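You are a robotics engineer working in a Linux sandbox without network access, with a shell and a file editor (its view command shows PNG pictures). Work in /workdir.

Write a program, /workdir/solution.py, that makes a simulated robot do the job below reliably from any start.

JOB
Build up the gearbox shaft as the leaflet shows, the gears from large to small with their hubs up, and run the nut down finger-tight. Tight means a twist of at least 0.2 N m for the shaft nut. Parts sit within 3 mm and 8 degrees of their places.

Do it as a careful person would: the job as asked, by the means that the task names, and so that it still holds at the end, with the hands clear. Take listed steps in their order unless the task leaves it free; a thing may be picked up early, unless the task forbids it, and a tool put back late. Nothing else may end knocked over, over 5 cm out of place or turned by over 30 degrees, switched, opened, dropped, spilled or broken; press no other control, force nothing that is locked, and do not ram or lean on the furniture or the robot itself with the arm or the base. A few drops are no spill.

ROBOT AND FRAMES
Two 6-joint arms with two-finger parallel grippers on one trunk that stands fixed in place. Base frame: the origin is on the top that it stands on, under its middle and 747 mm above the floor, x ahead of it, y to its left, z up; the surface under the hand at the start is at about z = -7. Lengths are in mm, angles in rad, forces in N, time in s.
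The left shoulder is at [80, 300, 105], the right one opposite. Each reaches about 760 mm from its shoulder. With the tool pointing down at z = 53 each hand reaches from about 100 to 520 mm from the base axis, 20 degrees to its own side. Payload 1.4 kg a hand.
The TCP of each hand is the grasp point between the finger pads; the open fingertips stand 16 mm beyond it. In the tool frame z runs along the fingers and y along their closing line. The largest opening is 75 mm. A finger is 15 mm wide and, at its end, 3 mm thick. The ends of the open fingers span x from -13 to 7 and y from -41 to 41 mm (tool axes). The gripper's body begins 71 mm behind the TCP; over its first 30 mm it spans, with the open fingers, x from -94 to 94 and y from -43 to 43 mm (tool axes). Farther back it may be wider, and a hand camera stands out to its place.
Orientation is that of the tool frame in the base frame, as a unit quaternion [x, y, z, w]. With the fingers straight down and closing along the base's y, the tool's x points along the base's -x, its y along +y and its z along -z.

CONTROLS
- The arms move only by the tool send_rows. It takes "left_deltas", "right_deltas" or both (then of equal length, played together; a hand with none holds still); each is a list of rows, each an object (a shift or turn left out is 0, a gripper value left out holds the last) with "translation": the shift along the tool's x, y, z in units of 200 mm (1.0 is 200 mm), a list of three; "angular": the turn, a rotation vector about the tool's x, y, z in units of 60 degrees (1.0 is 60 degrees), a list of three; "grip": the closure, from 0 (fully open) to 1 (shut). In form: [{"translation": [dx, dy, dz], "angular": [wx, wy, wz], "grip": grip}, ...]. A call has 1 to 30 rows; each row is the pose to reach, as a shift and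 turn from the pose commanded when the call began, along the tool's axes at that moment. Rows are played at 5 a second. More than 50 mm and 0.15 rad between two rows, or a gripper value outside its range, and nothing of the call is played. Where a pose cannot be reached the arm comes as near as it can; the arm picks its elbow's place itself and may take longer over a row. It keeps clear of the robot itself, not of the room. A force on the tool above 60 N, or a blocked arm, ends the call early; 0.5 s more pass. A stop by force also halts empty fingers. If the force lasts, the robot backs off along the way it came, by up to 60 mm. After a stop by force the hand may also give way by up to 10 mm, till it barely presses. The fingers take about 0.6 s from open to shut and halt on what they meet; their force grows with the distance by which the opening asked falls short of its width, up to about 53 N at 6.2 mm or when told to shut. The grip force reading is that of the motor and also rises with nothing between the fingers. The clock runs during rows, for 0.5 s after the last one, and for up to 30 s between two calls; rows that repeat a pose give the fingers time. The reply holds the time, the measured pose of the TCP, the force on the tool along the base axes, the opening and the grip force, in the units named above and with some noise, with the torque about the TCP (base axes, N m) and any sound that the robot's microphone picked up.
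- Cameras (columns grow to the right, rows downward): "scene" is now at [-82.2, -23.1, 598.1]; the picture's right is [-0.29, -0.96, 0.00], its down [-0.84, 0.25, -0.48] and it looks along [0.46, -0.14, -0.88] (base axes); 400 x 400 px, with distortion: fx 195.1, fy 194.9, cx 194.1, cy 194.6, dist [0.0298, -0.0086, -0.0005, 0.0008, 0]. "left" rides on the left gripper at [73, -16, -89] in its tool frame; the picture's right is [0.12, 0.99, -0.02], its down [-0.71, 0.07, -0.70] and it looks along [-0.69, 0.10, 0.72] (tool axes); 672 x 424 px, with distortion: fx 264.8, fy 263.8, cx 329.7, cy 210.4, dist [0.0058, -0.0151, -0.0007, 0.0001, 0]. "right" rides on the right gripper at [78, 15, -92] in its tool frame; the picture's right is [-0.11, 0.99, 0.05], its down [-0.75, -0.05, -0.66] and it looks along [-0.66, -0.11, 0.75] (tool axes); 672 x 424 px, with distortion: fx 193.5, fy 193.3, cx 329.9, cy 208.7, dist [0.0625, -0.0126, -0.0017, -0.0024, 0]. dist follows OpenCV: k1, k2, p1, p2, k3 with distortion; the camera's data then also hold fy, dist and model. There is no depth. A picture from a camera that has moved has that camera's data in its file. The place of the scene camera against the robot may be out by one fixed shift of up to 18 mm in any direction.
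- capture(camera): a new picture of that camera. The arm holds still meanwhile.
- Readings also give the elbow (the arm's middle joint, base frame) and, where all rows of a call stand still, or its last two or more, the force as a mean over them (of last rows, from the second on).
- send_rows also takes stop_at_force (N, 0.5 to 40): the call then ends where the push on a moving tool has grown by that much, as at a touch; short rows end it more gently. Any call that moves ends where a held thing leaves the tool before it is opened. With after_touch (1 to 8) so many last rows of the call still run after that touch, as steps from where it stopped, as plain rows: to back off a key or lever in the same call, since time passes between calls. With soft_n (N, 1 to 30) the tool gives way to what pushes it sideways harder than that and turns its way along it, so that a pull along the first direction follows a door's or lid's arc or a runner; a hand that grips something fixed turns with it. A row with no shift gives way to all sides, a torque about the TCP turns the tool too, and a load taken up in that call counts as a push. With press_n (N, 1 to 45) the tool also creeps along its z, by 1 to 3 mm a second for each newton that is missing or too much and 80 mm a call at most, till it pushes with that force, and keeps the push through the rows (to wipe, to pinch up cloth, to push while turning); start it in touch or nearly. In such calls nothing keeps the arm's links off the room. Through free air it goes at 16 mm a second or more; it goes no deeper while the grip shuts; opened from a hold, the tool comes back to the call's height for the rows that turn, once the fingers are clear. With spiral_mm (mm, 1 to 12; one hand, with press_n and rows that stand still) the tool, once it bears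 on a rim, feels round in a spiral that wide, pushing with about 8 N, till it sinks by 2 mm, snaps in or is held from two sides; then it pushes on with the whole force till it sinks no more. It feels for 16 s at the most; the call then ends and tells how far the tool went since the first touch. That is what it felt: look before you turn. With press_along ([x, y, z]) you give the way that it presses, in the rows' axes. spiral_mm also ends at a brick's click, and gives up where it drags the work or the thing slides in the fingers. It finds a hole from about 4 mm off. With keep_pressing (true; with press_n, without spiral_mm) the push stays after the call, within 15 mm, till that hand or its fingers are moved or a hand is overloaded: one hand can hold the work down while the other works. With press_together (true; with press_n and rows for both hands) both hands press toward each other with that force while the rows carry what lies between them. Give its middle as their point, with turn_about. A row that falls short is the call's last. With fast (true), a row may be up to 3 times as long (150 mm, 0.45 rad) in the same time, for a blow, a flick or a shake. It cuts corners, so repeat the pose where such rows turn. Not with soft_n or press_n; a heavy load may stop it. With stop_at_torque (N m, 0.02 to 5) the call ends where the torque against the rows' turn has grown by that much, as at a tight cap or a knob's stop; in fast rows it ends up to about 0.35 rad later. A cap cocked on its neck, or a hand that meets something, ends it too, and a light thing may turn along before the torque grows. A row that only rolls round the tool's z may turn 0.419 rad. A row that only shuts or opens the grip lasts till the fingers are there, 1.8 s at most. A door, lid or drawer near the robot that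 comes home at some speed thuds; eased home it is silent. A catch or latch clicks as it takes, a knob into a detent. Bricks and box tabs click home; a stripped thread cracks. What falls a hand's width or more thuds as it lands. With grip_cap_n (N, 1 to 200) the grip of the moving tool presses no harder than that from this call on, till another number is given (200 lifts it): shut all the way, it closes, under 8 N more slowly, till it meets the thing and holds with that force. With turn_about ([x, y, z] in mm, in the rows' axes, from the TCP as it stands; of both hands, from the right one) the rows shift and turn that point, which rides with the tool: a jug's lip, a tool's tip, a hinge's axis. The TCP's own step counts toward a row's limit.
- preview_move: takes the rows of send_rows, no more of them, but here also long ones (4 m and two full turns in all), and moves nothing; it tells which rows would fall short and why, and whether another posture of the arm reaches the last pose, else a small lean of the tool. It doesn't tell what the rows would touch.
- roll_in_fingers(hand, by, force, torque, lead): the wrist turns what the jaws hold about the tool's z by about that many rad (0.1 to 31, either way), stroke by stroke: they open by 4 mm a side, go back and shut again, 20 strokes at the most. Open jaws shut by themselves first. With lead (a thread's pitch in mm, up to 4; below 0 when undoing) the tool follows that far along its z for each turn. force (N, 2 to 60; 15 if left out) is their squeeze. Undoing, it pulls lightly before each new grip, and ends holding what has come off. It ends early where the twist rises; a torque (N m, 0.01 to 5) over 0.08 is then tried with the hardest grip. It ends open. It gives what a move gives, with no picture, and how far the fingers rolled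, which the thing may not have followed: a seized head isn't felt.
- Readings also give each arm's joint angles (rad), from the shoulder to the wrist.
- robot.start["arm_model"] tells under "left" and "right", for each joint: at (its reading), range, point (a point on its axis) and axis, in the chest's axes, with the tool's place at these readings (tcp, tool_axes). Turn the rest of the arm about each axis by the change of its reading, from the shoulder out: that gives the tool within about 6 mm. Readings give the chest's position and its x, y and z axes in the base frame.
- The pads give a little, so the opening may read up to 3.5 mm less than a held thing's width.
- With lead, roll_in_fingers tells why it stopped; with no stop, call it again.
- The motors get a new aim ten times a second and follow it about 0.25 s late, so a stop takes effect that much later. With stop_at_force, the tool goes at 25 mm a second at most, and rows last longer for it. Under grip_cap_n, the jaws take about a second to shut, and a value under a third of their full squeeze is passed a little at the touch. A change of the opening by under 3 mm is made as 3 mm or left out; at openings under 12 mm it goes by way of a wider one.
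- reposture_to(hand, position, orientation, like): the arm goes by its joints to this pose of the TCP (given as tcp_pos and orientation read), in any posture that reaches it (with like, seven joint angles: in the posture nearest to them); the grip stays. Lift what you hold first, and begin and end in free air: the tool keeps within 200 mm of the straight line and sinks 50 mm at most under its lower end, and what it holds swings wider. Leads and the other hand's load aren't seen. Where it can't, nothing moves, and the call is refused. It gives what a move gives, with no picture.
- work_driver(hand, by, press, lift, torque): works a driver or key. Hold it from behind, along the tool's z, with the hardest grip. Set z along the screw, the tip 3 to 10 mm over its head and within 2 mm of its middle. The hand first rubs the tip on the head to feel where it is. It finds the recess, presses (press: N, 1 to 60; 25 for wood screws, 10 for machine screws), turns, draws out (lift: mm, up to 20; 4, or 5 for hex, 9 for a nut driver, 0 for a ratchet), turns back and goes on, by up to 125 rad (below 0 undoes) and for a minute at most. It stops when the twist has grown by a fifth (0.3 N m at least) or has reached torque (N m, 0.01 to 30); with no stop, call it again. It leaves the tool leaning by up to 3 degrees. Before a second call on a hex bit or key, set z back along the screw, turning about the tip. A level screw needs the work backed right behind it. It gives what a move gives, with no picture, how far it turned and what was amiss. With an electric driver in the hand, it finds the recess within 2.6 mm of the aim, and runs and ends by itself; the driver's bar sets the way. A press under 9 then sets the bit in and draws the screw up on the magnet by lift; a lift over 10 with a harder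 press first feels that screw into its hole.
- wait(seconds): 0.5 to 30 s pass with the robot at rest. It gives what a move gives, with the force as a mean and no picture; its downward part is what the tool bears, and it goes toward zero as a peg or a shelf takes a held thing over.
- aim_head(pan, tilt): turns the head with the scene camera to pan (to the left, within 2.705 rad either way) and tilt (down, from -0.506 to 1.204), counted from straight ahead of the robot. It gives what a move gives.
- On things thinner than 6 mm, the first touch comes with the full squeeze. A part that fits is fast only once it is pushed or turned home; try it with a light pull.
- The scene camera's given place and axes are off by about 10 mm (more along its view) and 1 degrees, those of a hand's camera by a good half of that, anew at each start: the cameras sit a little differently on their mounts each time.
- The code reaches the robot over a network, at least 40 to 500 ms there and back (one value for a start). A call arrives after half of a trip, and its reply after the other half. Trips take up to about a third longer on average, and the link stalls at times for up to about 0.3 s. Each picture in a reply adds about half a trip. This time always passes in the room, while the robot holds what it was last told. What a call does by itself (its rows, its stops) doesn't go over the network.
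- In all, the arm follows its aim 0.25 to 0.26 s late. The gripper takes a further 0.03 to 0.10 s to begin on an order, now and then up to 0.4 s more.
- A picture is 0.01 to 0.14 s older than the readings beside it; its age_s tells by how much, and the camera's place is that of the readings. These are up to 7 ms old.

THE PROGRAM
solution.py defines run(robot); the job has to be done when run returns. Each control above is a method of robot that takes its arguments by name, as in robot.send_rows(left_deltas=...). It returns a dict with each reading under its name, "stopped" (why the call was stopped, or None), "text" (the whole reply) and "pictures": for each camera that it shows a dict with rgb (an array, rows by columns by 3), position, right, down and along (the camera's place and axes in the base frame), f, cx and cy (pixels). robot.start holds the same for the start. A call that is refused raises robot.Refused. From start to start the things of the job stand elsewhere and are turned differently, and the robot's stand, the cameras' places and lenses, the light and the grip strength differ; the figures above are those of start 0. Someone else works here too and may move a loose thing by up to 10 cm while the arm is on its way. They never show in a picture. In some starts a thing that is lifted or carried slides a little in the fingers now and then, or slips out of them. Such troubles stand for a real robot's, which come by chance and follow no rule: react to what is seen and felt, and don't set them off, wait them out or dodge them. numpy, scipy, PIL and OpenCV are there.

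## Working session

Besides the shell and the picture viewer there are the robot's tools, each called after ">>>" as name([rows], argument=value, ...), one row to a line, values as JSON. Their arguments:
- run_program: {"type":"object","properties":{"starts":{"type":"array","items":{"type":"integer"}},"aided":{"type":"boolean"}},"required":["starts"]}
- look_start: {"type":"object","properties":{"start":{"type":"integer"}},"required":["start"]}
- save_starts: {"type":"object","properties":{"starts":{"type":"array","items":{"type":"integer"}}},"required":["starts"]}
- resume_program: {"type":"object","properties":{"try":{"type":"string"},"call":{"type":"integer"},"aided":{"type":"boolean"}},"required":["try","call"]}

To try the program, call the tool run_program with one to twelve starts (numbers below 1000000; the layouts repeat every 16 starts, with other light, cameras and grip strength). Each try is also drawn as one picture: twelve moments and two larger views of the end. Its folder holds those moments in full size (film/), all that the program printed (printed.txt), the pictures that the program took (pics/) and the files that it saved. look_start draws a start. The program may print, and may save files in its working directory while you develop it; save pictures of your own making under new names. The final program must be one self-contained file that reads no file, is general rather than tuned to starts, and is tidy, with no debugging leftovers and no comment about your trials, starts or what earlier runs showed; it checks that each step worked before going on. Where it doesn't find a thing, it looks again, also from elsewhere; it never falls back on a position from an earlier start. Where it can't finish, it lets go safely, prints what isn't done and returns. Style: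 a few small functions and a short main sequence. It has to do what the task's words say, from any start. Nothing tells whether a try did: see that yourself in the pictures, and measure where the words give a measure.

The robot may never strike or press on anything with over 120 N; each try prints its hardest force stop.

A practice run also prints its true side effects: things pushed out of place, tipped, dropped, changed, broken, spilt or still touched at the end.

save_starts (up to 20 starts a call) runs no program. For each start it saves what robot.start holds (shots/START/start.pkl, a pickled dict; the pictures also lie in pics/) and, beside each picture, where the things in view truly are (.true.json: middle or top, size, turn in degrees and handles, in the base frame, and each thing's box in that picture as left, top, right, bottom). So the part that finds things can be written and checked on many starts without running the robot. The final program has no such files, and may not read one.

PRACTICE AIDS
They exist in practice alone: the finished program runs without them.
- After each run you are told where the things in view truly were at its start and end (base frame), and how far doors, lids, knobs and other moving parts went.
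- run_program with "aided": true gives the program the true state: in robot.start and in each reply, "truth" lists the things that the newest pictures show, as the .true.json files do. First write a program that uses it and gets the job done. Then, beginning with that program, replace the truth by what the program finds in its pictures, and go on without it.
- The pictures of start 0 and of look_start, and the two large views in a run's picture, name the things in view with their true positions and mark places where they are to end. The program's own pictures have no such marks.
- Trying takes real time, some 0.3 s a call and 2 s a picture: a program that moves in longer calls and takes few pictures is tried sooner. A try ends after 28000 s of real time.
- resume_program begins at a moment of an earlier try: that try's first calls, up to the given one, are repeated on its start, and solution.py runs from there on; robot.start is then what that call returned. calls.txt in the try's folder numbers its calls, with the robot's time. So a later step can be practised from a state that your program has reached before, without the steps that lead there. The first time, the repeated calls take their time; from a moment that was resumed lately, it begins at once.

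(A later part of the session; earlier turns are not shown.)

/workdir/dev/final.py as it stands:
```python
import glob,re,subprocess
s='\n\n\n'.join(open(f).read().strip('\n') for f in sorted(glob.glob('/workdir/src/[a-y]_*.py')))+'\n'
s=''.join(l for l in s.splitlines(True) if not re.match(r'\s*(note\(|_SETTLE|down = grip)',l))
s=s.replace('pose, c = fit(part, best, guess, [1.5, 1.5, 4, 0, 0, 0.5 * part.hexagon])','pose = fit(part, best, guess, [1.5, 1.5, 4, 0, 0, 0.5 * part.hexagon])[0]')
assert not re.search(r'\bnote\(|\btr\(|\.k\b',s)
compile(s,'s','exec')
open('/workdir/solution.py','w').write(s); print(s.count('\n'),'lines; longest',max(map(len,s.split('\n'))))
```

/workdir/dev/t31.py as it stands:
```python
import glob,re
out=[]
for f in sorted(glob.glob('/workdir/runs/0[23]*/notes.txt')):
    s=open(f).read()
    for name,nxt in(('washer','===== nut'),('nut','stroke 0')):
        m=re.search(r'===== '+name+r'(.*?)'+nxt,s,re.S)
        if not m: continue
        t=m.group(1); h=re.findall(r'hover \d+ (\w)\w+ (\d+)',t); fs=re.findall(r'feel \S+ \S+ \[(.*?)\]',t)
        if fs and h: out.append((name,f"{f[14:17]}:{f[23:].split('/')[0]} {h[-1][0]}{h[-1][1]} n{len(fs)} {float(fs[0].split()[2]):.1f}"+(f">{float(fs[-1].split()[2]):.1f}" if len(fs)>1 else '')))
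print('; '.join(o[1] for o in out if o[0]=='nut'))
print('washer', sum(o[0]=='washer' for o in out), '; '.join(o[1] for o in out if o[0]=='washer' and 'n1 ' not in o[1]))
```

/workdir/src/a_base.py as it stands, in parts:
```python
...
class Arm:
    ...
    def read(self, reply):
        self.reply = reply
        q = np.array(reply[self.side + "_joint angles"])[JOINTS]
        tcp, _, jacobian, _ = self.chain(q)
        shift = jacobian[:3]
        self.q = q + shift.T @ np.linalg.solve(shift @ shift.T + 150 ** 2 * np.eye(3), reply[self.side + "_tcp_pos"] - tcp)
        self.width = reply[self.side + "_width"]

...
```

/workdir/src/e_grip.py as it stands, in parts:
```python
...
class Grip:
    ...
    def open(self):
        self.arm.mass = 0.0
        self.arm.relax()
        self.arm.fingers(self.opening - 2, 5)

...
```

>>> run_program(starts=[76,77,78,79,80,81,82,83,84,85,86,88], aided=true)

```text
start 76: the program ran to its end; ended at 1723 s after 1035 calls; force stops 0; side effects: none; picture: runs/035_start76/film.png
truly, at the start (base frame, mm): large ball bearing middle [362.0, -77.0, 0.0], turned -108.0 degrees; large gear middle [293.0, 263.0, 3.0], turned -21.0 degrees; medium splined gear middle [360.0, -243.0, 3.0], turned 85.0 degrees; brass selector sleeve middle [347.0, 32.0, 1.0], turned -107.0 degrees; medium plain gear middle [136.0, 215.0, 3.0], turned -13.0 degrees; small gear middle [157.0, -138.0, 3.0], turned 10.0 degrees; black spacer middle [147.0, 34.0, 0.0], turned -47.0 degrees; small ball bearing middle [93.0, 104.0, -1.0], turned 107.0 degrees; shaft washer middle [227.0, -37.0, 13.0], turned -95.0 degrees; shaft nut middle [430.0, 122.0, -2.0], turned -125.0 degrees; toothed steel plate middle [441.0, 465.0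, 13.0], turned -95.0 degrees; toothed steel plate middle [291.0, 478.0, 13.0], turned -95.0 degrees; clutch spring middle [421.0, 591.0, 20.0], turned -95.0 degrees; clutch spring middle [370.0, 596.0, 20.0], turned -95.0 degrees; gear stack leaflet middle [579.0, 11.0, 116.0], turned -98.0 degrees; brass thrust button middle [475.0, 612.0, 8.0], turned -95.0 degrees
truly, at the end (base frame, mm): large gear middle [261.0, 66.0, 46.0], turned -60.0 degrees; medium splined gear middle [261.0, 66.0, 66.0], turned 147.0 degrees; brass selector sleeve middle [261.0, 66.0, 84.0], turned -154.0 degrees; medium plain gear middle [261.0, 65.0, 101.0], turned -65.0 degrees; small gear middle [261.0, 66.0, 121.0], turned 24.0 degrees; black spacer middle [261.0, 66.0, 138.0], turned -25.0 degrees; small ball bearing middle [261.0, 66.0, 150.0], turned 134.0 degrees; shaft washer middle [261.0, 66.0, 158.0], turned -81.0 degrees; shaft nut middle [261.0, 66.0, 166.0], turned -163.0 degrees; toothed steel plate middle [441.0, 465.0, 13.0], turned -95.0 degrees; toothed steel plate middle [291.0, 478.0, 13.0], turned -95.0 degrees; clutch spring middle [421.0, 591.0, 20.0], turned -95.0 degrees; clutch spring middle [370.0, 596.0, 20.0], turned -95.0 degrees; knurled spring nut middle [319.0, 600.0, 15.0], turned -95.0 degrees; gear stack leaflet middle [579.0, 11.0, 116.0], turned -98.0 degrees; clutch spring middle [425.0, 642.0, 20.0], turned -95.0 degrees

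start 77: the program ran to its end; ended at 1779 s after 879 calls; force stops 0; side effects: none; picture: runs/035_start77/film.png
truly, at the start (base frame, mm): large ball bearing middle [221.0, 170.0, 5.0], turned -106.0 degrees; large gear middle [457.0, -173.0, 8.0], turned -6.0 degrees; medium splined gear middle [388.0, -336.0, 8.0], turned 94.0 degrees; brass selector sleeve middle [308.0, 39.0, 6.0], turned 17.0 degrees; medium plain gear middle [333.0, 224.0, 8.0], turned -119.0 degrees; small gear middle [206.0, -291.0, 8.0], turned -108.0 degrees; black spacer middle [174.0, -29.0, 5.0], turned -160.0 degrees; small ball bearing middle [178.0, -100.0, 4.0], turned -9.0 degrees; shaft washer middle [318.0, -162.0, 10.0], turned -90.0 degrees; shaft nut middle [450.0, 72.0, 3.0], turned 154.0 degrees; toothed steel plate middle [437.0, 357.0, 18.0], turned -90.0 degrees; toothed steel plate middle [287.0, 357.0, 18.0], turned -90.0 degrees; clutch spring middle [405.0, 482.0, 24.0], turned -90.0 degrees; clutch spring middle [355.0, 482.0, 24.0], turned -90.0 degrees; knurled spring nut middle [305.0, 482.0, 19.0], turned -90.0 degrees; brass thrust button middle [456.0, 507.0, 12.0], turned -90.0 degrees
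truly, at the end (base frame, mm): large gear middle [293.0, -56.0, 50.0], turned 32.0 degrees; medium splined gear middle [294.0, -56.0, 69.0], turned 149.0 degrees; brass selector sleeve middle [293.0, -56.0, 86.0], turned -32.0 degrees; medium plain gear middle [293.0, -56.0, 104.0], turned -158.0 degrees; small gear middle [294.0, -56.0, 123.0], turned -26.0 degrees; black spacer middle [294.0, -57.0, 139.0], turned 177.0 degrees; small ball bearing middle [294.0, -57.0, 152.0], turned -30.0 degrees; shaft washer middle [293.0, -57.0, 159.0], turned -71.0 degrees; shaft nut middle [294.0, -56.0, 167.0], turned 126.0 degrees; toothed steel plate middle [437.0, 357.0, 18.0], turned -90.0 degrees; toothed steel plate middle [287.0, 357.0, 18.0], turned -90.0 degrees; clutch spring middle [405.0, 482.0, 24.0], turned -90.0 degrees; clutch spring middle [355.0, 482.0, 24.0], turned -90.0 degrees; knurled spring nut middle [305.0, 482.0, 19.0], turned -90.0 degrees; brass thrust button middle [456.0, 507.0, 12.0], turned -90.0 degrees; knurled spring nut middle [255.0, 482.0, 19.0], turned -90.0 degrees

start 78: the program ran to its end; ended at 1531 s after 819 calls; force stops 0; side effects: none; picture: runs/035_start78/film.png
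truly, at the start (base frame, mm): large ball bearing middle [336.0, 67.0, -1.0], turned -163.0 degrees; large gear middle [140.0, 186.0, 2.0], turned -175.0 degrees; medium splined gear middle [421.0, -265.0, 2.0], turned -7.0 degrees; brass selector sleeve middle [410.0, 214.0, 0.0], turned -165.0 degrees; medium plain gear middle [248.0, 75.0, 2.0], turned -172.0 degrees; small gear middle [210.0, -8.0, 2.0], turned 146.0 degrees; black spacer middle [313.0, -243.0, -1.0], turned 81.0 degrees; small ball bearing middle [451.0, 23.0, -2.0], turned -99.0 degrees; shaft washer middle [309.0, -148.0, 4.0], turned -88.0 degrees; shaft nut middle [143.0, -62.0, -2.0], turned -43.0 degrees; toothed steel plate middle [403.0, 381.0, 12.0], turned -85.0 degrees; toothed steel plate middle [253.0, 369.0, 12.0], turned -85.0 degrees; clutch spring middle [312.0, 483.0, 19.0], turned -96.0 degrees; brass thrust button middle [413.0, 532.0, 7.0], turned -85.0 degrees; clutch spring middle [349.0, 540.0, 19.0], turned -90.0 degrees; clutch spring middle [383.0, 571.0, 19.0], turned -138.0 degrees
truly, at the end (base frame, mm): large gear middle [292.0, -43.0, 46.0], turned 143.0 degrees; medium splined gear middle [292.0, -43.0, 66.0], turned 36.0 degrees; brass selector sleeve middle [292.0, -43.0, 84.0], turned 156.0 degrees; medium plain gear middle [292.0, -42.0, 101.0], turned 173.0 degrees; small gear middle [292.0, -43.0, 121.0], turned 95.0 degrees; black spacer middle [292.0, -42.0, 138.0], turned 116.0 degrees; small ball bearing middle [292.0, -43.0, 151.0], turned -35.0 degrees; shaft washer middle [293.0, -43.0, 159.0], turned -63.0 degrees; shaft nut middle [292.0, -42.0, 166.0], turned -32.0 degrees; toothed steel plate middle [403.0, 381.0, 12.0], turned -85.0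 degrees; toothed steel plate middle [253.0, 369.0, 12.0], turned -85.0 degrees; clutch spring middle [312.0, 483.0, 19.0], turned -96.0 degrees; knurled spring nut middle [256.0, 486.0, 14.0], turned -89.0 degrees; brass thrust button middle [413.0, 532.0, 7.0], turned -85.0 degrees; clutch spring middle [349.0, 540.0, 19.0], turned -90.0 degrees; clutch spring middle [307.0, 549.0, 19.0], turned -85.0 degrees

start 79: the program ran to its end; ended at 1611 s after 871 calls; force stops 0; side effects: none; picture: runs/035_start79/film.png
truly, at the start (base frame, mm): large ball bearing middle [267.0, -300.0, -3.0], turned -130.0 degrees; large gear middle [386.0, -92.0, 0.0], turned 50.0 degrees; medium splined gear middle [173.0, 161.0, 0.0], turned 114.0 degrees; brass selector sleeve middle [222.0, 51.0, -2.0], turned -136.0 degrees; medium plain gear middle [333.0, -450.0, 0.0], turned 157.0 degrees; small gear middle [403.0, 44.0, 0.0], turned 94.0 degrees; black spacer middle [155.0, -216.0, -3.0], turned -178.0 degrees; small ball bearing middle [385.0, -193.0, -4.0], turned 170.0 degrees; shaft washer middle [264.0, -195.0, 2.0], turned -90.0 degrees; toothed steel plate middle [386.0, 332.0, 10.0], turned -87.0 degrees; clutch spring middle [311.0, 436.0, 16.0], turned -65.0 degrees; toothed steel plate middle [236.0, 325.0, 10.0], turned -87.0 degrees; clutch spring middle [333.0, 475.0, 16.0], turned -84.0 degrees; brass thrust button middle [399.0, 483.0, 5.0], turned -87.0 degrees; clutch spring middle [372.0, 518.0, 16.0], turned -91.0 degrees; clutch spring middle [329.0, 523.0, 16.0], turned -69.0 degrees
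truly, at the end (base frame, mm): large gear middle [261.0, -88.0, 43.0], turned 66.0 degrees; medium splined gear middle [261.0, -87.0, 62.0], turned 92.0 degrees; medium plain gear middle [261.0, -88.0, 97.0], turned -137.0 degrees; small gear middle [261.0, -88.0, 117.0], turned 94.0 degrees; black spacer middle [261.0, -87.0, 134.0], turned -133.0 degrees; small ball bearing middle [261.0, -88.0, 146.0], turned -99.0 degrees; shaft washer middle [261.0, -88.0, 154.0], turned -5.0 degrees; shaft nut middle [261.0, -87.0, 161.0], turned -91.0 degrees; toothed steel plate middle [386.0, 332.0, 10.0], turned -87.0 degrees; clutch spring middle [311.0, 436.0, 16.0], turned -65.0 degrees; toothed steel plate middle [236.0, 325.0, 10.0], turned -87.0 degrees; clutch spring middle [333.0, 475.0, 16.0], turned -84.0 degrees; brass thrust button middle [399.0, 483.0, 5.0], turned -87.0 degrees; knurled spring nut middle [247.0, 433.0, 12.0], turned -71.0 degrees; clutch spring middle [372.0, 518.0, 16.0], turned -91.0 degrees; clutch spring middle [329.0, 523.0, 16.0], turned -69.0 degrees
Trying again: the left arm stopped: stopped in row 7 (left hand): the held thing left the tool; the commanded pose is now the measured one.

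start 80: the program ran to its end; ended at 1735 s after 923 calls; force stops 0; side effects: none; picture: runs/035_start80/film.png
truly, at the start (base frame, mm): large ball bearing middle [126.0, 138.0, -1.0], turned 115.0 degrees; large gear middle [375.0, 89.0, 2.0], turned -166.0 degrees; medium splined gear middle [391.0, -120.0, 2.0], turned -146.0 degrees; brass selector sleeve middle [229.0, -1.0, 0.0], turned 173.0 degrees; medium plain gear middle [146.0, -69.0, 2.0], turned 102.0 degrees; black spacer middle [191.0, -231.0, -1.0], turned -112.0 degrees; small ball bearing middle [391.0, -298.0, -2.0], turned -81.0 degrees; shaft washer middle [272.0, -234.0, 5.0], turned -82.0 degrees; toothed steel plate middle [391.0, 291.0, 13.0], turned -87.0 degrees; clutch spring middle [352.0, 414.0, 18.0], turned -87.0 degrees; toothed steel plate middle [252.0, 300.0, 13.0], turned -87.0 degrees; clutch spring middle [302.0, 411.0, 18.0], turned -87.0 degrees; brass thrust button middle [401.0, 441.0, 7.0], turned -87.0 degrees; knurled spring nut middle [249.0, 398.0, 14.0], turned -94.0 degrees; clutch spring middle [375.0, 478.0, 18.0], turned -38.0 degrees; clutch spring middle [290.0, 476.0, 18.0], turned -109.0 degrees
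truly, at the end (base frame, mm): large gear middle [269.0, -130.0, 44.0], turned -178.0 degrees; medium splined gear middle [269.0, -130.0, 63.0], turned -144.0 degrees; brass selector sleeve middle [269.0, -130.0, 80.0], turned 152.0 degrees; medium plain gear middle [269.0, -130.0, 97.0], turned 72.0 degrees; small gear middle [269.0, -129.0, 116.0], turned -87.0 degrees; black spacer middle [268.0, -130.0, 133.0], turned -63.0 degrees; small ball bearing middle [269.0, -130.0, 145.0], turned 10.0 degrees; shaft washer middle [269.0, -130.0, 153.0], turned -58.0 degrees; shaft nut middle [269.0, -130.0, 160.0], turned 149.0 degrees; toothed steel plate middle [391.0, 291.0, 13.0], turned -87.0 degrees; clutch spring middle [352.0, 414.0, 18.0], turned -87.0 degrees; clutch spring middle [302.0, 411.0, 18.0], turned -87.0 degrees; toothed steel plate middle [252.0, 300.0, 13.0], turned -87.0 degrees; brass thrust button middle [401.0, 441.0, 7.0], turned -87.0 degrees; knurled spring nut middle [249.0, 398.0, 14.0], turned -94.0 degrees; clutch spring middle [375.0, 478.0, 18.0], turned -38.0 degrees

start 81: the program ran to its end; ended at 1465 s after 747 calls; force stops 0; side effects: none; picture: runs/035_start81/film.png
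truly, at the start (base frame, mm): large ball bearing middle [459.0, -2.0, -3.0], turned 106.0 degrees; large gear middle [408.0, 155.0, 0.0], turned 153.0 degrees; medium splined gear middle [385.0, -195.0, 0.0], turned 35.0 degrees; brass selector sleeve middle [228.0, -215.0, -2.0], turned -53.0 degrees; medium plain gear middle [279.0, 228.0, 0.0], turned -1.0 degrees; small gear middle [126.0, 81.0, 0.0], turned -132.0 degrees; black spacer middle [380.0, -56.0, -3.0], turned 118.0 degrees; small ball bearing middle [471.0, -102.0, -4.0], turned -47.0 degrees; shaft washer middle [281.0, -67.0, 2.0], turned -95.0 degrees; toothed steel plate middle [436.0, 447.0, 10.0], turned -91.0 degrees; toothed steel plate middle [280.0, 445.0, 10.0], turned -75.0 degrees; clutch spring middle [408.0, 571.0, 17.0], turned -91.0 degrees; clutch spring middle [356.0, 572.0, 17.0], turned -91.0 degrees; brass thrust button middle [461.0, 596.0, 5.0], turned -91.0 degrees; gear stack leaflet middle [614.0, 31.0, 133.0], turned -91.0 degrees; knurled spring nut middle [239.0, 572.0, 12.0], turned -79.0 degrees
truly, at the end (base frame, mm): large gear middle [285.0, 36.0, 44.0], turned 116.0 degrees; medium splined gear middle [285.0, 36.0, 63.0], turned 87.0 degrees; brass selector sleeve middle [285.0, 36.0, 81.0], turned -28.0 degrees; medium plain gear middle [285.0, 36.0, 99.0], turned -31.0 degrees; small gear middle [285.0, 36.0, 119.0], turned -92.0 degrees; black spacer middle [285.0, 36.0, 136.0], turned 156.0 degrees; small ball bearing middle [286.0, 36.0, 149.0], turned 3.0 degrees; shaft washer middle [285.0, 36.0, 157.0], turned 21.0 degrees; shaft nut middle [285.0, 36.0, 164.0], turned 100.0 degrees; toothed steel plate middle [436.0, 447.0, 10.0], turned -91.0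 degrees; toothed steel plate middle [280.0, 445.0, 10.0], turned -75.0 degrees; clutch spring middle [408.0, 571.0, 17.0], turned -91.0 degrees; clutch spring middle [356.0, 572.0, 17.0], turned -91.0 degrees; knurled spring nut middle [298.0, 568.0, 12.0], turned -77.0 degrees; gear stack leaflet middle [614.0, 31.0, 133.0], turned -91.0 degrees; clutch spring middle [408.0, 623.0, 17.0], turned -91.0 degrees

start 82: the program ran to its end; ended at 2104 s after 1050 calls; force stops 0; side effects: none; picture: runs/035_start82/film.png
truly, at the start (base frame, mm): large ball bearing middle [117.0, -35.0, 5.0], turned -84.0 degrees; large gear middle [432.0, 218.0, 8.0], turned -47.0 degrees; medium splined gear middle [219.0, -21.0, 8.0], turned -143.0 degrees; brass selector sleeve middle [361.0, 57.0, 6.0], turned -5.0 degrees; medium plain gear middle [276.0, 192.0, 8.0], turned -69.0 degrees; small gear middle [408.0, -137.0, 8.0], turned 125.0 degrees; black spacer middle [214.0, -206.0, 5.0], turned 64.0 degrees; small ball bearing middle [371.0, -285.0, 4.0], turned 76.0 degrees; shaft washer middle [275.0, -96.0, 18.0], turned -90.0 degrees; shaft nut middle [223.0, 59.0, 3.0], turned 158.0 degrees; toothed steel plate middle [410.0, 423.0, 18.0], turned -74.0 degrees; toothed steel plate middle [293.0, 422.0, 18.0], turned -90.0 degrees; clutch spring middle [408.0, 530.0, 24.0], turned -83.0 degrees; knurled spring nut middle [307.0, 533.0, 19.0], turned -104.0 degrees; clutch spring middle [362.0, 560.0, 24.0], turned -93.0 degrees; brass thrust button middle [459.0, 572.0, 12.0], turned -90.0 degrees
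truly, at the end (base frame, mm): large gear middle [299.0, 9.0, 49.0], turned -89.0 degrees; medium splined gear middle [299.0, 9.0, 68.0], turned -151.0 degrees; brass selector sleeve middle [300.0, 9.0, 85.0], turned 90.0 degrees; medium plain gear middle [300.0, 9.0, 102.0], turned -93.0 degrees; small gear middle [299.0, 9.0, 121.0], turned 151.0 degrees; black spacer middle [299.0, 9.0, 137.0], turned 101.0 degrees; small ball bearing middle [299.0, 9.0, 149.0], turned 125.0 degrees; shaft washer middle [299.0, 9.0, 157.0], turned -81.0 degrees; shaft nut middle [299.0, 9.0, 164.0], turned 85.0 degrees; toothed steel plate middle [410.0, 423.0, 18.0], turned -74.0 degrees; toothed steel plate middle [293.0, 422.0, 18.0], turned -90.0 degrees; clutch spring middle [408.0, 530.0, 24.0], turned -83.0 degrees; knurled spring nut middle [307.0, 533.0, 19.0], turned -104.0 degrees; clutch spring middle [362.0, 560.0, 24.0], turned -93.0 degrees; brass thrust button middle [459.0, 572.0, 12.0], turned -90.0 degrees; clutch spring middle [393.0, 593.0, 24.0], turned -91.0 degrees
Trying again: the large bearing is no longer where it was.

start 83: the program ran to its end; ended at 1595 s after 1082 calls; force stops 0; side effects: none; picture: runs/035_start83/film.png
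truly, at the start (base frame, mm): large ball bearing middle [239.0, 40.0, -3.0], turned -86.0 degrees; large gear middle [415.0, -333.0, 0.0], turned -131.0 degrees; medium splined gear middle [343.0, 106.0, 0.0], turned -121.0 degrees; brass selector sleeve middle [129.0, 146.0, -2.0], turned -127.0 degrees; medium plain gear middle [390.0, -62.0, 0.0], turned 7.0 degrees; small gear middle [306.0, 241.0, 0.0], turned -35.0 degrees; black spacer middle [178.0, -200.0, -3.0], turned 0.0 degrees; small ball bearing middle [175.0, -85.0, -4.0], turned -110.0 degrees; shaft washer middle [261.0, -147.0, 10.0], turned -86.0 degrees; shaft nut middle [88.0, -173.0, -4.0], turned 26.0 degrees; toothed steel plate middle [392.0, 382.0, 10.0], turned -86.0 degrees; toothed steel plate middle [243.0, 371.0, 10.0], turned -86.0 degrees; clutch spring middle [393.0, 488.0, 17.0], turned -43.0 degrees; clutch spring middle [298.0, 481.0, 17.0], turned -53.0 degrees; brass thrust button middle [402.0, 533.0, 5.0], turned -86.0 degrees; knurled spring nut middle [245.0, 482.0, 12.0], turned -70.0 degrees
truly, at the end (base frame, mm): large gear middle [278.0, -40.0, 43.0], turned -80.0 degrees; medium splined gear middle [278.0, -40.0, 63.0], turned -146.0 degrees; medium plain gear middle [278.0, -40.0, 98.0], turned 21.0 degrees; small gear middle [278.0, -40.0, 117.0], turned -88.0 degrees; black spacer middle [278.0, -40.0, 134.0], turned 78.0 degrees; small ball bearing middle [278.0, -40.0, 146.0], turned -94.0 degrees; shaft washer middle [278.0, -39.0, 154.0], turned -70.0 degrees; shaft nut middle [278.0, -40.0, 162.0], turned 122.0 degrees; toothed steel plate middle [392.0, 382.0, 10.0], turned -86.0 degrees; toothed steel plate middle [243.0, 371.0, 10.0], turned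 -86.0 degrees; clutch spring middle [393.0, 488.0, 17.0], turned -43.0 degrees; clutch spring middle [298.0, 481.0, 17.0], turned -53.0 degrees; knurled spring nut middle [245.0, 482.0, 12.0], turned -70.0 degrees; brass thrust button middle [402.0, 533.0, 5.0], turned -86.0 degrees; clutch spring middle [330.0, 548.0, 17.0], turned -102.0 degrees; clutch spring middle [292.0, 565.0, 17.0], turned -104.0 degrees
Trying again: no free way for the left arm.

start 84: the program ran to its end; ended at 1626 s after 938 calls; force stops 0; side effects: none; picture: runs/035_start84/film.png
truly, at the start (base frame, mm): large ball bearing middle [369.0, 35.0, 1.0], turned 173.0 degrees; large gear middle [376.0, 279.0, 4.0], turned 92.0 degrees; medium splined gear middle [293.0, -228.0, 4.0], turned -37.0 degrees; brass selector sleeve middle [119.0, -13.0, 2.0], turned -173.0 degrees; medium plain gear middle [321.0, 150.0, 4.0], turned -159.0 degrees; small gear middle [164.0, 276.0, 4.0], turned 67.0 degrees; black spacer middle [216.0, 149.0, 1.0], turned -153.0 degrees; small ball bearing middle [385.0, -120.0, 1.0], turned 43.0 degrees; shaft washer middle [294.0, -108.0, 7.0], turned -94.0 degrees; shaft nut middle [388.0, -25.0, 0.0], turned -17.0 degrees; toothed steel plate middle [377.0, 419.0, 15.0], turned -86.0 degrees; toothed steel plate middle [227.0, 408.0, 15.0], turned -86.0 degrees; clutch spring middle [355.0, 526.0, 20.0], turned -34.0 degrees; brass thrust button middle [383.0, 569.0, 9.0], turned -86.0 degrees; knurled spring nut middle [243.0, 539.0, 16.0], turned -95.0 degrees; gear stack leaflet middle [551.0, -19.0, 121.0], turned -90.0 degrees
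truly, at the end (base frame, mm): large gear middle [262.0, -4.0, 46.0], turned 39.0 degrees; medium splined gear middle [262.0, -4.0, 65.0], turned -30.0 degrees; medium plain gear middle [261.0, -4.0, 99.0], turned 174.0 degrees; small gear middle [262.0, -4.0, 118.0], turned -23.0 degrees; black spacer middle [262.0, -4.0, 134.0], turned -166.0 degrees; small ball bearing middle [261.0, -4.0, 146.0], turned 84.0 degrees; shaft washer middle [261.0, -4.0, 154.0], turned -73.0 degrees; shaft nut middle [262.0, -4.0, 161.0], turned -50.0 degrees; toothed steel plate middle [377.0, 419.0, 15.0], turned -86.0 degrees; toothed steel plate middle [227.0, 408.0, 15.0], turned -86.0 degrees; clutch spring middle [355.0, 526.0, 20.0], turned -34.0 degrees; clutch spring middle [286.0, 538.0, 20.0], turned -86.0 degrees; gear stack leaflet middle [551.0, -19.0, 121.0], turned -90.0 degrees; knurled spring nut middle [243.0, 539.0, 16.0], turned -95.0 degrees; clutch spring middle [334.0, 606.0, 20.0], turned -94.0 degrees

start 85: the program ran to its end; ended at 2091 s after 1108 calls; force stops 0; side effects: none; picture: runs/035_start85/film.png
truly, at the start (base frame, mm): large ball bearing middle [342.0, 259.0, -2.0], turned -61.0 degrees; large gear middle [338.0, 108.0, 1.0], turned -94.0 degrees; medium splined gear middle [269.0, -261.0, 1.0], turned 131.0 degrees; brass selector sleeve middle [444.0, -26.0, -1.0], turned -35.0 degrees; medium plain gear middle [203.0, 227.0, 1.0], turned 169.0 degrees; small gear middle [151.0, -150.0, 1.0], turned -18.0 degrees; black spacer middle [161.0, 64.0, -2.0], turned 165.0 degrees; small ball bearing middle [250.0, 19.0, 5.0], turned 92.0 degrees; shaft washer middle [259.0, -105.0, 11.0], turned -92.0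 degrees; shaft nut middle [347.0, -55.0, -4.0], turned 112.0 degrees; toothed steel plate middle [449.0, 406.0, 11.0], turned -92.0 degrees; toothed steel plate middle [299.0, 412.0, 11.0], turned -92.0 degrees; gear stack leaflet middle [577.0, -140.0, 115.0], turned -91.0 degrees; knurled spring nut middle [321.0, 517.0, 12.0], turned -89.0 degrees; clutch spring middle [422.0, 532.0, 17.0], turned -92.0 degrees; clutch spring middle [377.0, 545.0, 17.0], turned -104.0 degrees
truly, at the end (base frame, mm): large gear middle [288.0, -1.0, 43.0], turned -113.0 degrees; medium splined gear middle [288.0, -1.0, 63.0], turned 148.0 degrees; medium plain gear middle [288.0, -2.0, 98.0], turned 115.0 degrees; small gear middle [287.0, -1.0, 117.0], turned -31.0 degrees; black spacer middle [288.0, -2.0, 134.0], turned 180.0 degrees; small ball bearing middle [288.0, -1.0, 146.0], turned 29.0 degrees; shaft washer middle [288.0, -2.0, 154.0], turned -85.0 degrees; shaft nut middle [288.0, -1.0, 161.0], turned 65.0 degrees; toothed steel plate middle [449.0, 406.0, 11.0], turned -92.0 degrees; toothed steel plate middle [299.0, 412.0, 11.0], turned -92.0 degrees; gear stack leaflet middle [577.0, -140.0, 115.0], turned -91.0 degrees; knurled spring nut middle [321.0, 517.0, 12.0], turned -89.0 degrees; clutch spring middle [422.0, 532.0, 17.0], turned -92.0 degrees; clutch spring middle [377.0, 545.0, 17.0], turned -104.0 degrees; brass thrust button middle [474.0, 555.0, 6.0], turned -92.0 degrees; clutch spring middle [389.0, 595.0, 17.0], turned -71.0 degrees

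start 86: the program ran to its end; ended at 1795 s after 1013 calls; force stops 0; side effects: none; picture: runs/035_start86/film.png
truly, at the start (base frame, mm): large ball bearing middle [288.0, 170.0, 3.0], turned 23.0 degrees; large gear middle [403.0, 176.0, 6.0], turned 130.0 degrees; medium splined gear middle [440.0, -181.0, 6.0], turned -52.0 degrees; brass selector sleeve middle [137.0, 242.0, 4.0], turned 177.0 degrees; medium plain gear middle [412.0, -47.0, 6.0], turned 16.0 degrees; small gear middle [105.0, 126.0, 6.0], turned 139.0 degrees; black spacer middle [390.0, 19.0, 3.0], turned -136.0 degrees; small ball bearing middle [184.0, -67.0, 2.0], turned -86.0 degrees; shaft washer middle [254.0, -142.0, 17.0], turned -86.0 degrees; shaft nut middle [350.0, -319.0, 2.0], turned 144.0 degrees; toothed steel plate middle [388.0, 386.0, 17.0], turned -86.0 degrees; toothed steel plate middle [269.0, 376.0, 17.0], turned -84.0 degrees; clutch spring middle [295.0, 486.0, 22.0], turned -89.0 degrees; brass thrust button middle [395.0, 537.0, 11.0], turned -86.0 degrees; knurled spring nut middle [247.0, 487.0, 17.0], turned -96.0 degrees; clutch spring middle [321.0, 536.0, 22.0], turned -92.0 degrees
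truly, at the end (base frame, mm): large gear middle [272.0, -36.0, 48.0], turned 81.0 degrees; medium splined gear middle [272.0, -36.0, 67.0], turned -31.0 degrees; brass selector sleeve middle [272.0, -36.0, 83.0], turned 94.0 degrees; medium plain gear middle [272.0, -36.0, 100.0], turned 0.0 degrees; small gear middle [272.0, -36.0, 119.0], turned 92.0 degrees; black spacer middle [272.0, -36.0, 135.0], turned -153.0 degrees; small ball bearing middle [271.0, -36.0, 148.0], turned -57.0 degrees; shaft washer middle [272.0, -36.0, 155.0], turned -67.0 degrees; shaft nut middle [272.0, -36.0, 162.0], turned -117.0 degrees; toothed steel plate middle [388.0, 386.0, 17.0], turned -86.0 degrees; toothed steel plate middle [269.0, 376.0, 17.0], turned -84.0 degrees; clutch spring middle [295.0, 486.0, 22.0], turned -89.0 degrees; knurled spring nut middle [247.0, 487.0, 17.0], turned -96.0 degrees; clutch spring middle [321.0, 536.0, 22.0], turned -92.0 degrees; knurled spring nut middle [254.0, 537.0, 17.0], turned -73.0 degrees; clutch spring middle [334.0, 574.0, 22.0], turned -86.0 degrees
Trying again: no free way for the right arm.

start 88: the program ran to its end; ended at 1841 s after 1049 calls; force stops 0; side effects: none; picture: runs/035_start88/film.png
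truly, at the start (base frame, mm): large ball bearing middle [129.0, -50.0, 4.0], turned -137.0 degrees; large gear middle [363.0, 231.0, 7.0], turned 46.0 degrees; medium splined gear middle [385.0, -199.0, 7.0], turned 80.0 degrees; brass selector sleeve middle [276.0, 132.0, 5.0], turned 13.0 degrees; medium plain gear middle [157.0, 44.0, 7.0], turned 66.0 degrees; small gear middle [438.0, 23.0, 7.0], turned 84.0 degrees; black spacer middle [430.0, 95.0, 4.0], turned 120.0 degrees; small ball bearing middle [272.0, -184.0, 3.0], turned -161.0 degrees; shaft washer middle [268.0, -89.0, 18.0], turned -92.0 degrees; shaft nut middle [145.0, -188.0, 3.0], turned -110.0 degrees; toothed steel plate middle [459.0, 421.0, 18.0], turned -92.0 degrees; toothed steel plate middle [309.0, 427.0, 18.0], turned -92.0 degrees; clutch spring middle [448.0, 532.0, 23.0], turned -90.0 degrees; clutch spring middle [382.0, 550.0, 23.0], turned -92.0 degrees; knurled spring nut middle [337.0, 544.0, 18.0], turned -88.0 degrees; knurled spring nut middle [264.0, 539.0, 18.0], turned -89.0 degrees
truly, at the end (base frame, mm): large gear middle [297.0, 14.0, 49.0], turned 8.0 degrees; medium splined gear middle [298.0, 14.0, 68.0], turned 86.0 degrees; brass selector sleeve middle [298.0, 14.0, 85.0], turned -30.0 degrees; medium plain gear middle [297.0, 14.0, 102.0], turned 85.0 degrees; small gear middle [297.0, 15.0, 121.0], turned 84.0 degrees; black spacer middle [298.0, 14.0, 137.0], turned 89.0 degrees; small ball bearing middle [297.0, 15.0, 149.0], turned -136.0 degrees; shaft washer middle [297.0, 14.0, 157.0], turned -85.0 degrees; shaft nut middle [297.0, 15.0, 164.0], turned -34.0 degrees; toothed steel plate middle [459.0, 421.0, 18.0], turned -92.0 degrees; toothed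 steel plate middle [309.0, 427.0, 18.0], turned -92.0 degrees; clutch spring middle [382.0, 550.0, 23.0], turned -92.0 degrees; knurled spring nut middle [337.0, 544.0, 18.0], turned -88.0 degrees; knurled spring nut middle [264.0, 539.0, 18.0], turned -89.0 degrees; knurled spring nut middle [297.0, 575.0, 18.0], turned -83.0 degrees; knurled spring nut middle [339.0, 593.0, 18.0], turned -92.0 degrees
Trying again: the medium splined gear is no longer where it was.
Trying again: no free way for the left arm.
Trying again: no free way for the left arm.
Trying again: no free way for the left arm.
Trying again: no free way for the left arm.
Trying again: the nut lies otherwise than was thought.
```

```bash
cd /workdir && python3 dev/t31.py | tr ';' '\n' | grep 035 | tr '\n' ';'; echo; grep -h "\] tight" runs/035*/notes.txt | tr -s ' ' | cut -c1-90; echo; for f in runs/02[2-8]*/notes.txt runs/03[15]*/notes.txt; do awk -v f=$f '/=====/{p=$3" "$4} /TROUBLE.*(left the tool|slipped)/{print substr(f,6,12), p, $(NF-4),$(NF-3),$(NF-2),$(NF)}' $f; done | cut -c1-70; python3 - <<'EOF'
import glob,re,collections
C=collections.defaultdict(list)
for f in glob.glob('/workdir/runs/03[15]*/notes.txt'):
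    if '66' in f[-14:]: continue
    for sec in open(f).read().split('===== ')[1:]:
        n=sec.split('\n')[0]
        for m in re.findall(r'seat \[.*?\] \[\((\S+), (\S+)\), \((\S+), (\S+)\)',sec): C[n].append([float(x) for x in m])
import numpy as np
for n,v in C.items():
    v=np.array(v); far=v[:,2]>3
    print(n,len(v),'dz',v[:,0].min(),v[:,0].max(),'c',np.sort(v[:,1])[:2],'alt margin',np.sort((v[:,1]-v[:,3])[far])[:2].round(2))
EOF
```

```text
 035:76 l32 n1 -3.8; 035:77 l26 n1 -5.2; 035:78 l26 n2 0.1>-5.0; 035:79 l26 n5 -0.3>-6.4; 035:80 l32 n1 -3.5; 035:81 r26 n2 -2.0>-6.3; 035:82 l32 n3 0.8>-2.8; 035:83 r20 n1 -6.8; 035:84 r20 n1 -4.6; 035:85 r26 n1 -4.3; 035:86 r20 n2 -1.2>-4.8; 035:88 r26 n1 -5.9;
[1027] tight 42 [0.09 0.1 0.09 0.23 0.43 0.69] 0.09 0.17 T[261, 66, 166] y-163 t0
[871] tight 35 [0.07 0.09 0.06 0.15 0.37 0.62] 0.08 0.15 T[294, -56, 167] y127 t0
[811] tight 30 [0.07 0.06 0.11 0.08 0.33 0.62] 0.1 0.16 T[292, -42, 166] y-32 t0
[863] tight 32 [0.1 0.15 0.08 0.16 0.39 0.67] 0.1 0.15 T[261, -87, 161] y-91 t0
[915] tight 36 [0.15 0.09 0.1 0.09 0.33 0.6 ] 0.1 0.15 T[269, -130, 160] y149 t0
[739] tight 30 [0.09 0.1 0.09 0.29 0.33 0.65] 0.09 0.14 T[285, 36, 164] y100 t0
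[1042] tight 43 [0.12 0.09 0.13 0.24 0.48 0.72] 0.1 0.15 T[299, 9, 164] y86 t0
[1074] tight 29 [0.07 0.09 0.08 0.12 0.28 0.54] 0.09 0.14 T[278, -40, 162] y122 t0
[930] tight 36 [0.12 0.14 0.09 0.17 0.44 0.73] 0.09 0.14 T[262, -4, 161] y-50 t0
[1100] tight 37 [0.06 0.12 0.1 0.28 0.37 0.67] 0.1 0.15 T[288, -1, 161] y65 t0
[1005] tight 41 [0.1 0.13 0.09 0.22 0.42 0.72] 0.1 0.15 T[272, -36, 162] y-117 t0
[1041] tight 30 [0.08 0.12 0.08 0.12 0.29 0.49] 0.09 0.14 T[297, 15, 164] y-34 t0

023_start1/n washer  T[281, -67, 2] t0
023_start1/n washer  T[281, -67, 2] t0
023_start6/n large bearing T[323, 86, 3] t0
026_start10/ large bearing T[195, -39, -2] t0
026_start7/n large gear T[432, 147, 1] t0
026_start7/n small bearing T[182, 45, -3] t0
028_start20/ small bearing T[387, -119, 1] t0
031_start64/ large gear is now the one
031_start64/ brass sleeve is now the one
031_start66/ large bearing is now the one
031_start70/ large bearing is now the one
031_start72/ small bearing is now the one
031_start75/ large bearing is now the one
035_start79/ small gear T[426, -6, 0] t0
large bearing 22 dz -0.4 0.8 c [0.36 0.38] alt margin [0.25 0.27]
large gear 22 dz -0.4 1.0 c [0.28 0.28] alt margin [0.19 0.19]
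medium splined gear 23 dz -4.5 0.7 c [0.18 0.27] alt margin [-0.16  0.19]
brass sleeve 23 dz -1.6 0.8 c [0.14 0.33] alt margin [-0.22  0.18]
medium plain gear 22 dz -0.6 1.0 c [0.26 0.26] alt margin [0.02 0.08]
small gear 22 dz -0.9 0.9 c [0.22 0.25] alt margin [0.14 0.18]
black spacer 22 dz -1.9 0.6 c [0.26 0.26] alt margin [0.02 0.1 ]
small bearing 23 dz -4.1 0.5 c [0.21 0.29] alt margin [-0.08  0.08]
washer 22 dz -1.2 0.5 c [0.26 0.27] alt margin [0.06 0.06]
nut 22 dz -1.7 1.3 c [0.26 0.26] alt margin [0.02]
```

```bash
cd /workdir && python3 dev/final.py && awk 'length>120{print FILENAME":"NR": "$0}' solution.py; python3 - <<'EOF'
import ast,collections,re
s=open('/workdir/solution.py').read(); t=ast.parse(s)
loads=collections.Counter(n.id for n in ast.walk(t) if isinstance(n,ast.Name) and isinstance(n.ctx,ast.Load))+collections.Counter(n.attr for n in ast.walk(t) if isinstance(n,ast.Attribute) and isinstance(n.ctx,ast.Load))
al={n.attr for n in ast.walk(t) if isinstance(n,ast.Attribute) and isinstance(n.ctx,ast.Load)}
print('defs',[n.name for n in ast.walk(t) if isinstance(n,(ast.FunctionDef,ast.ClassDef)) and not loads[n.name] and not n.name.startswith('__')])
print('attrs',{n.attr for n in ast.walk(t) if isinstance(n,ast.Attribute) and isinstance(n.ctx,ast.Store) and n.attr not in al})
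print('globals',{n.id for n in ast.walk(t) if isinstance(n,ast.Name) and isinstance(n.ctx,ast.Store) and not loads[n.id]})
for f in ast.walk(t):
    if isinstance(f,ast.FunctionDef):
        L={n.id for n in ast.walk(f) if isinstance(n,ast.Name) and isinstance(n.ctx,ast.Load)}
        U=({n.id for n in ast.walk(f) if isinstance(n,ast.Name) and isinstance(n.ctx,ast.Store)}|{a.arg for a in f.args.args})-L-{'_','self'}
        if U: print(f.name,U)
        if f.end_lineno-f.lineno>24: print('long',f.name,f.end_lineno-f.lineno)
print(re.findall(r'.*(?:truth|open\("|pickle|trial|start \d|runs).*',s))
EOF
```

```text
1344 lines; longest 136
solution.py:26:          *[(60, y * side, radius, top) for side in (1, -1) for y, radius, top in ((300, 60, 200), (230, 54, 18), (360, 54, 18))]]
solution.py:117:         self.mount = (tool.T @ (picture["position"] - tcp), tool.T @ axes(picture["right"], picture["down"], picture["along"]))
solution.py:207:         self.q = q + shift.T @ np.linalg.solve(shift @ shift.T + 150 ** 2 * np.eye(3), reply[self.side + "_tcp_pos"] - tcp)
solution.py:307:             ways = [q - [aside, *lift, 0, 0, 0] for aside in (0, -0.2, 0.2) for lift in ((0.2, 0), (0.4, 0.1), (0.1, 0.5), (0.4, -0.3))]
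solution.py:624:         return np.array([4.8 * SPOKES + 17.5 * UP, 5.8 * SPOKES + 16.5 * UP, 5.8 * SPOKES + 0.1 * UP, *flanks]) * Part.scale
solution.py:634:     return [Part("large bearing", 0.12, [(9.6, 22.0, 12.9)], [(13.5, 13.0), (18.6, 13.0)], [(BRIGHT, 11, 15), (BRIGHT, 20, 15)]),
solution.py:753:         return cv2.filter2D(self.at(height)[..., 0], -1, ring.real) + cv2.filter2D(self.at(height)[..., 1], -1, ring.imag)
solution.py:841:             seen = fit(Tip(), close[arm], shoulder, [0.6, 0.6, 0.6, 0, 0, 0], (1.2, 0.8))[0] if len(close[arm]) > 2 else shoulder
solution.py:887:         taken = np.array([self.axis] + [part.place[:2] for part in loose if part not in wanted and part.place is not None])
solution.py:889:         scores = np.array([[[top.likeness(part, spot, lift) for lift in self.LIFTS] for spot in spots] for part in loose])
solution.py:1024:         guess = np.r_[view.tcp + view.tool @ (self.offset + self.bias), np.cross(UP, frame[:, 2])[:2], self.yaw + 90 * DEG]
solution.py:1025:         pose, contrast = best_fit(fit(self.part, [view], guess, [3, 0.7, 3, 0.01, 0.015, 0], widths, np.kron(np.eye(2), frame))
solution.py:1251:         postures = [arm.solve(tip + rot(UP * yaw) @ (-55, 0, 30), facing(yaw, lean * DEG)) for lean in (15, 20, 25, 30, 35)]
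defs ['run']
attrs {'splined'}
globals {'_'}
long calibrate 25
edges {'eye'}
__init__ {'total'}
['"""Builds up the gearbox shaft in the leaflet\'s order and runs the nut down."""', '    """The best parameters near a start, by shrinking clouds of trials."""', '        trials = best + rng.normal(size=(120, len(best))) * steps * size * rng.uniform(0.2, 1, (120, 1))', '        trials[0] = best', '        order = np.argsort(-score(trials))', '        finals = np.array([trials[order[0]], trials[order[:5]].mean(0)])', '        """The tool\'s pose for a high place: where the wrist runs out, the fingers lean more."""']
```

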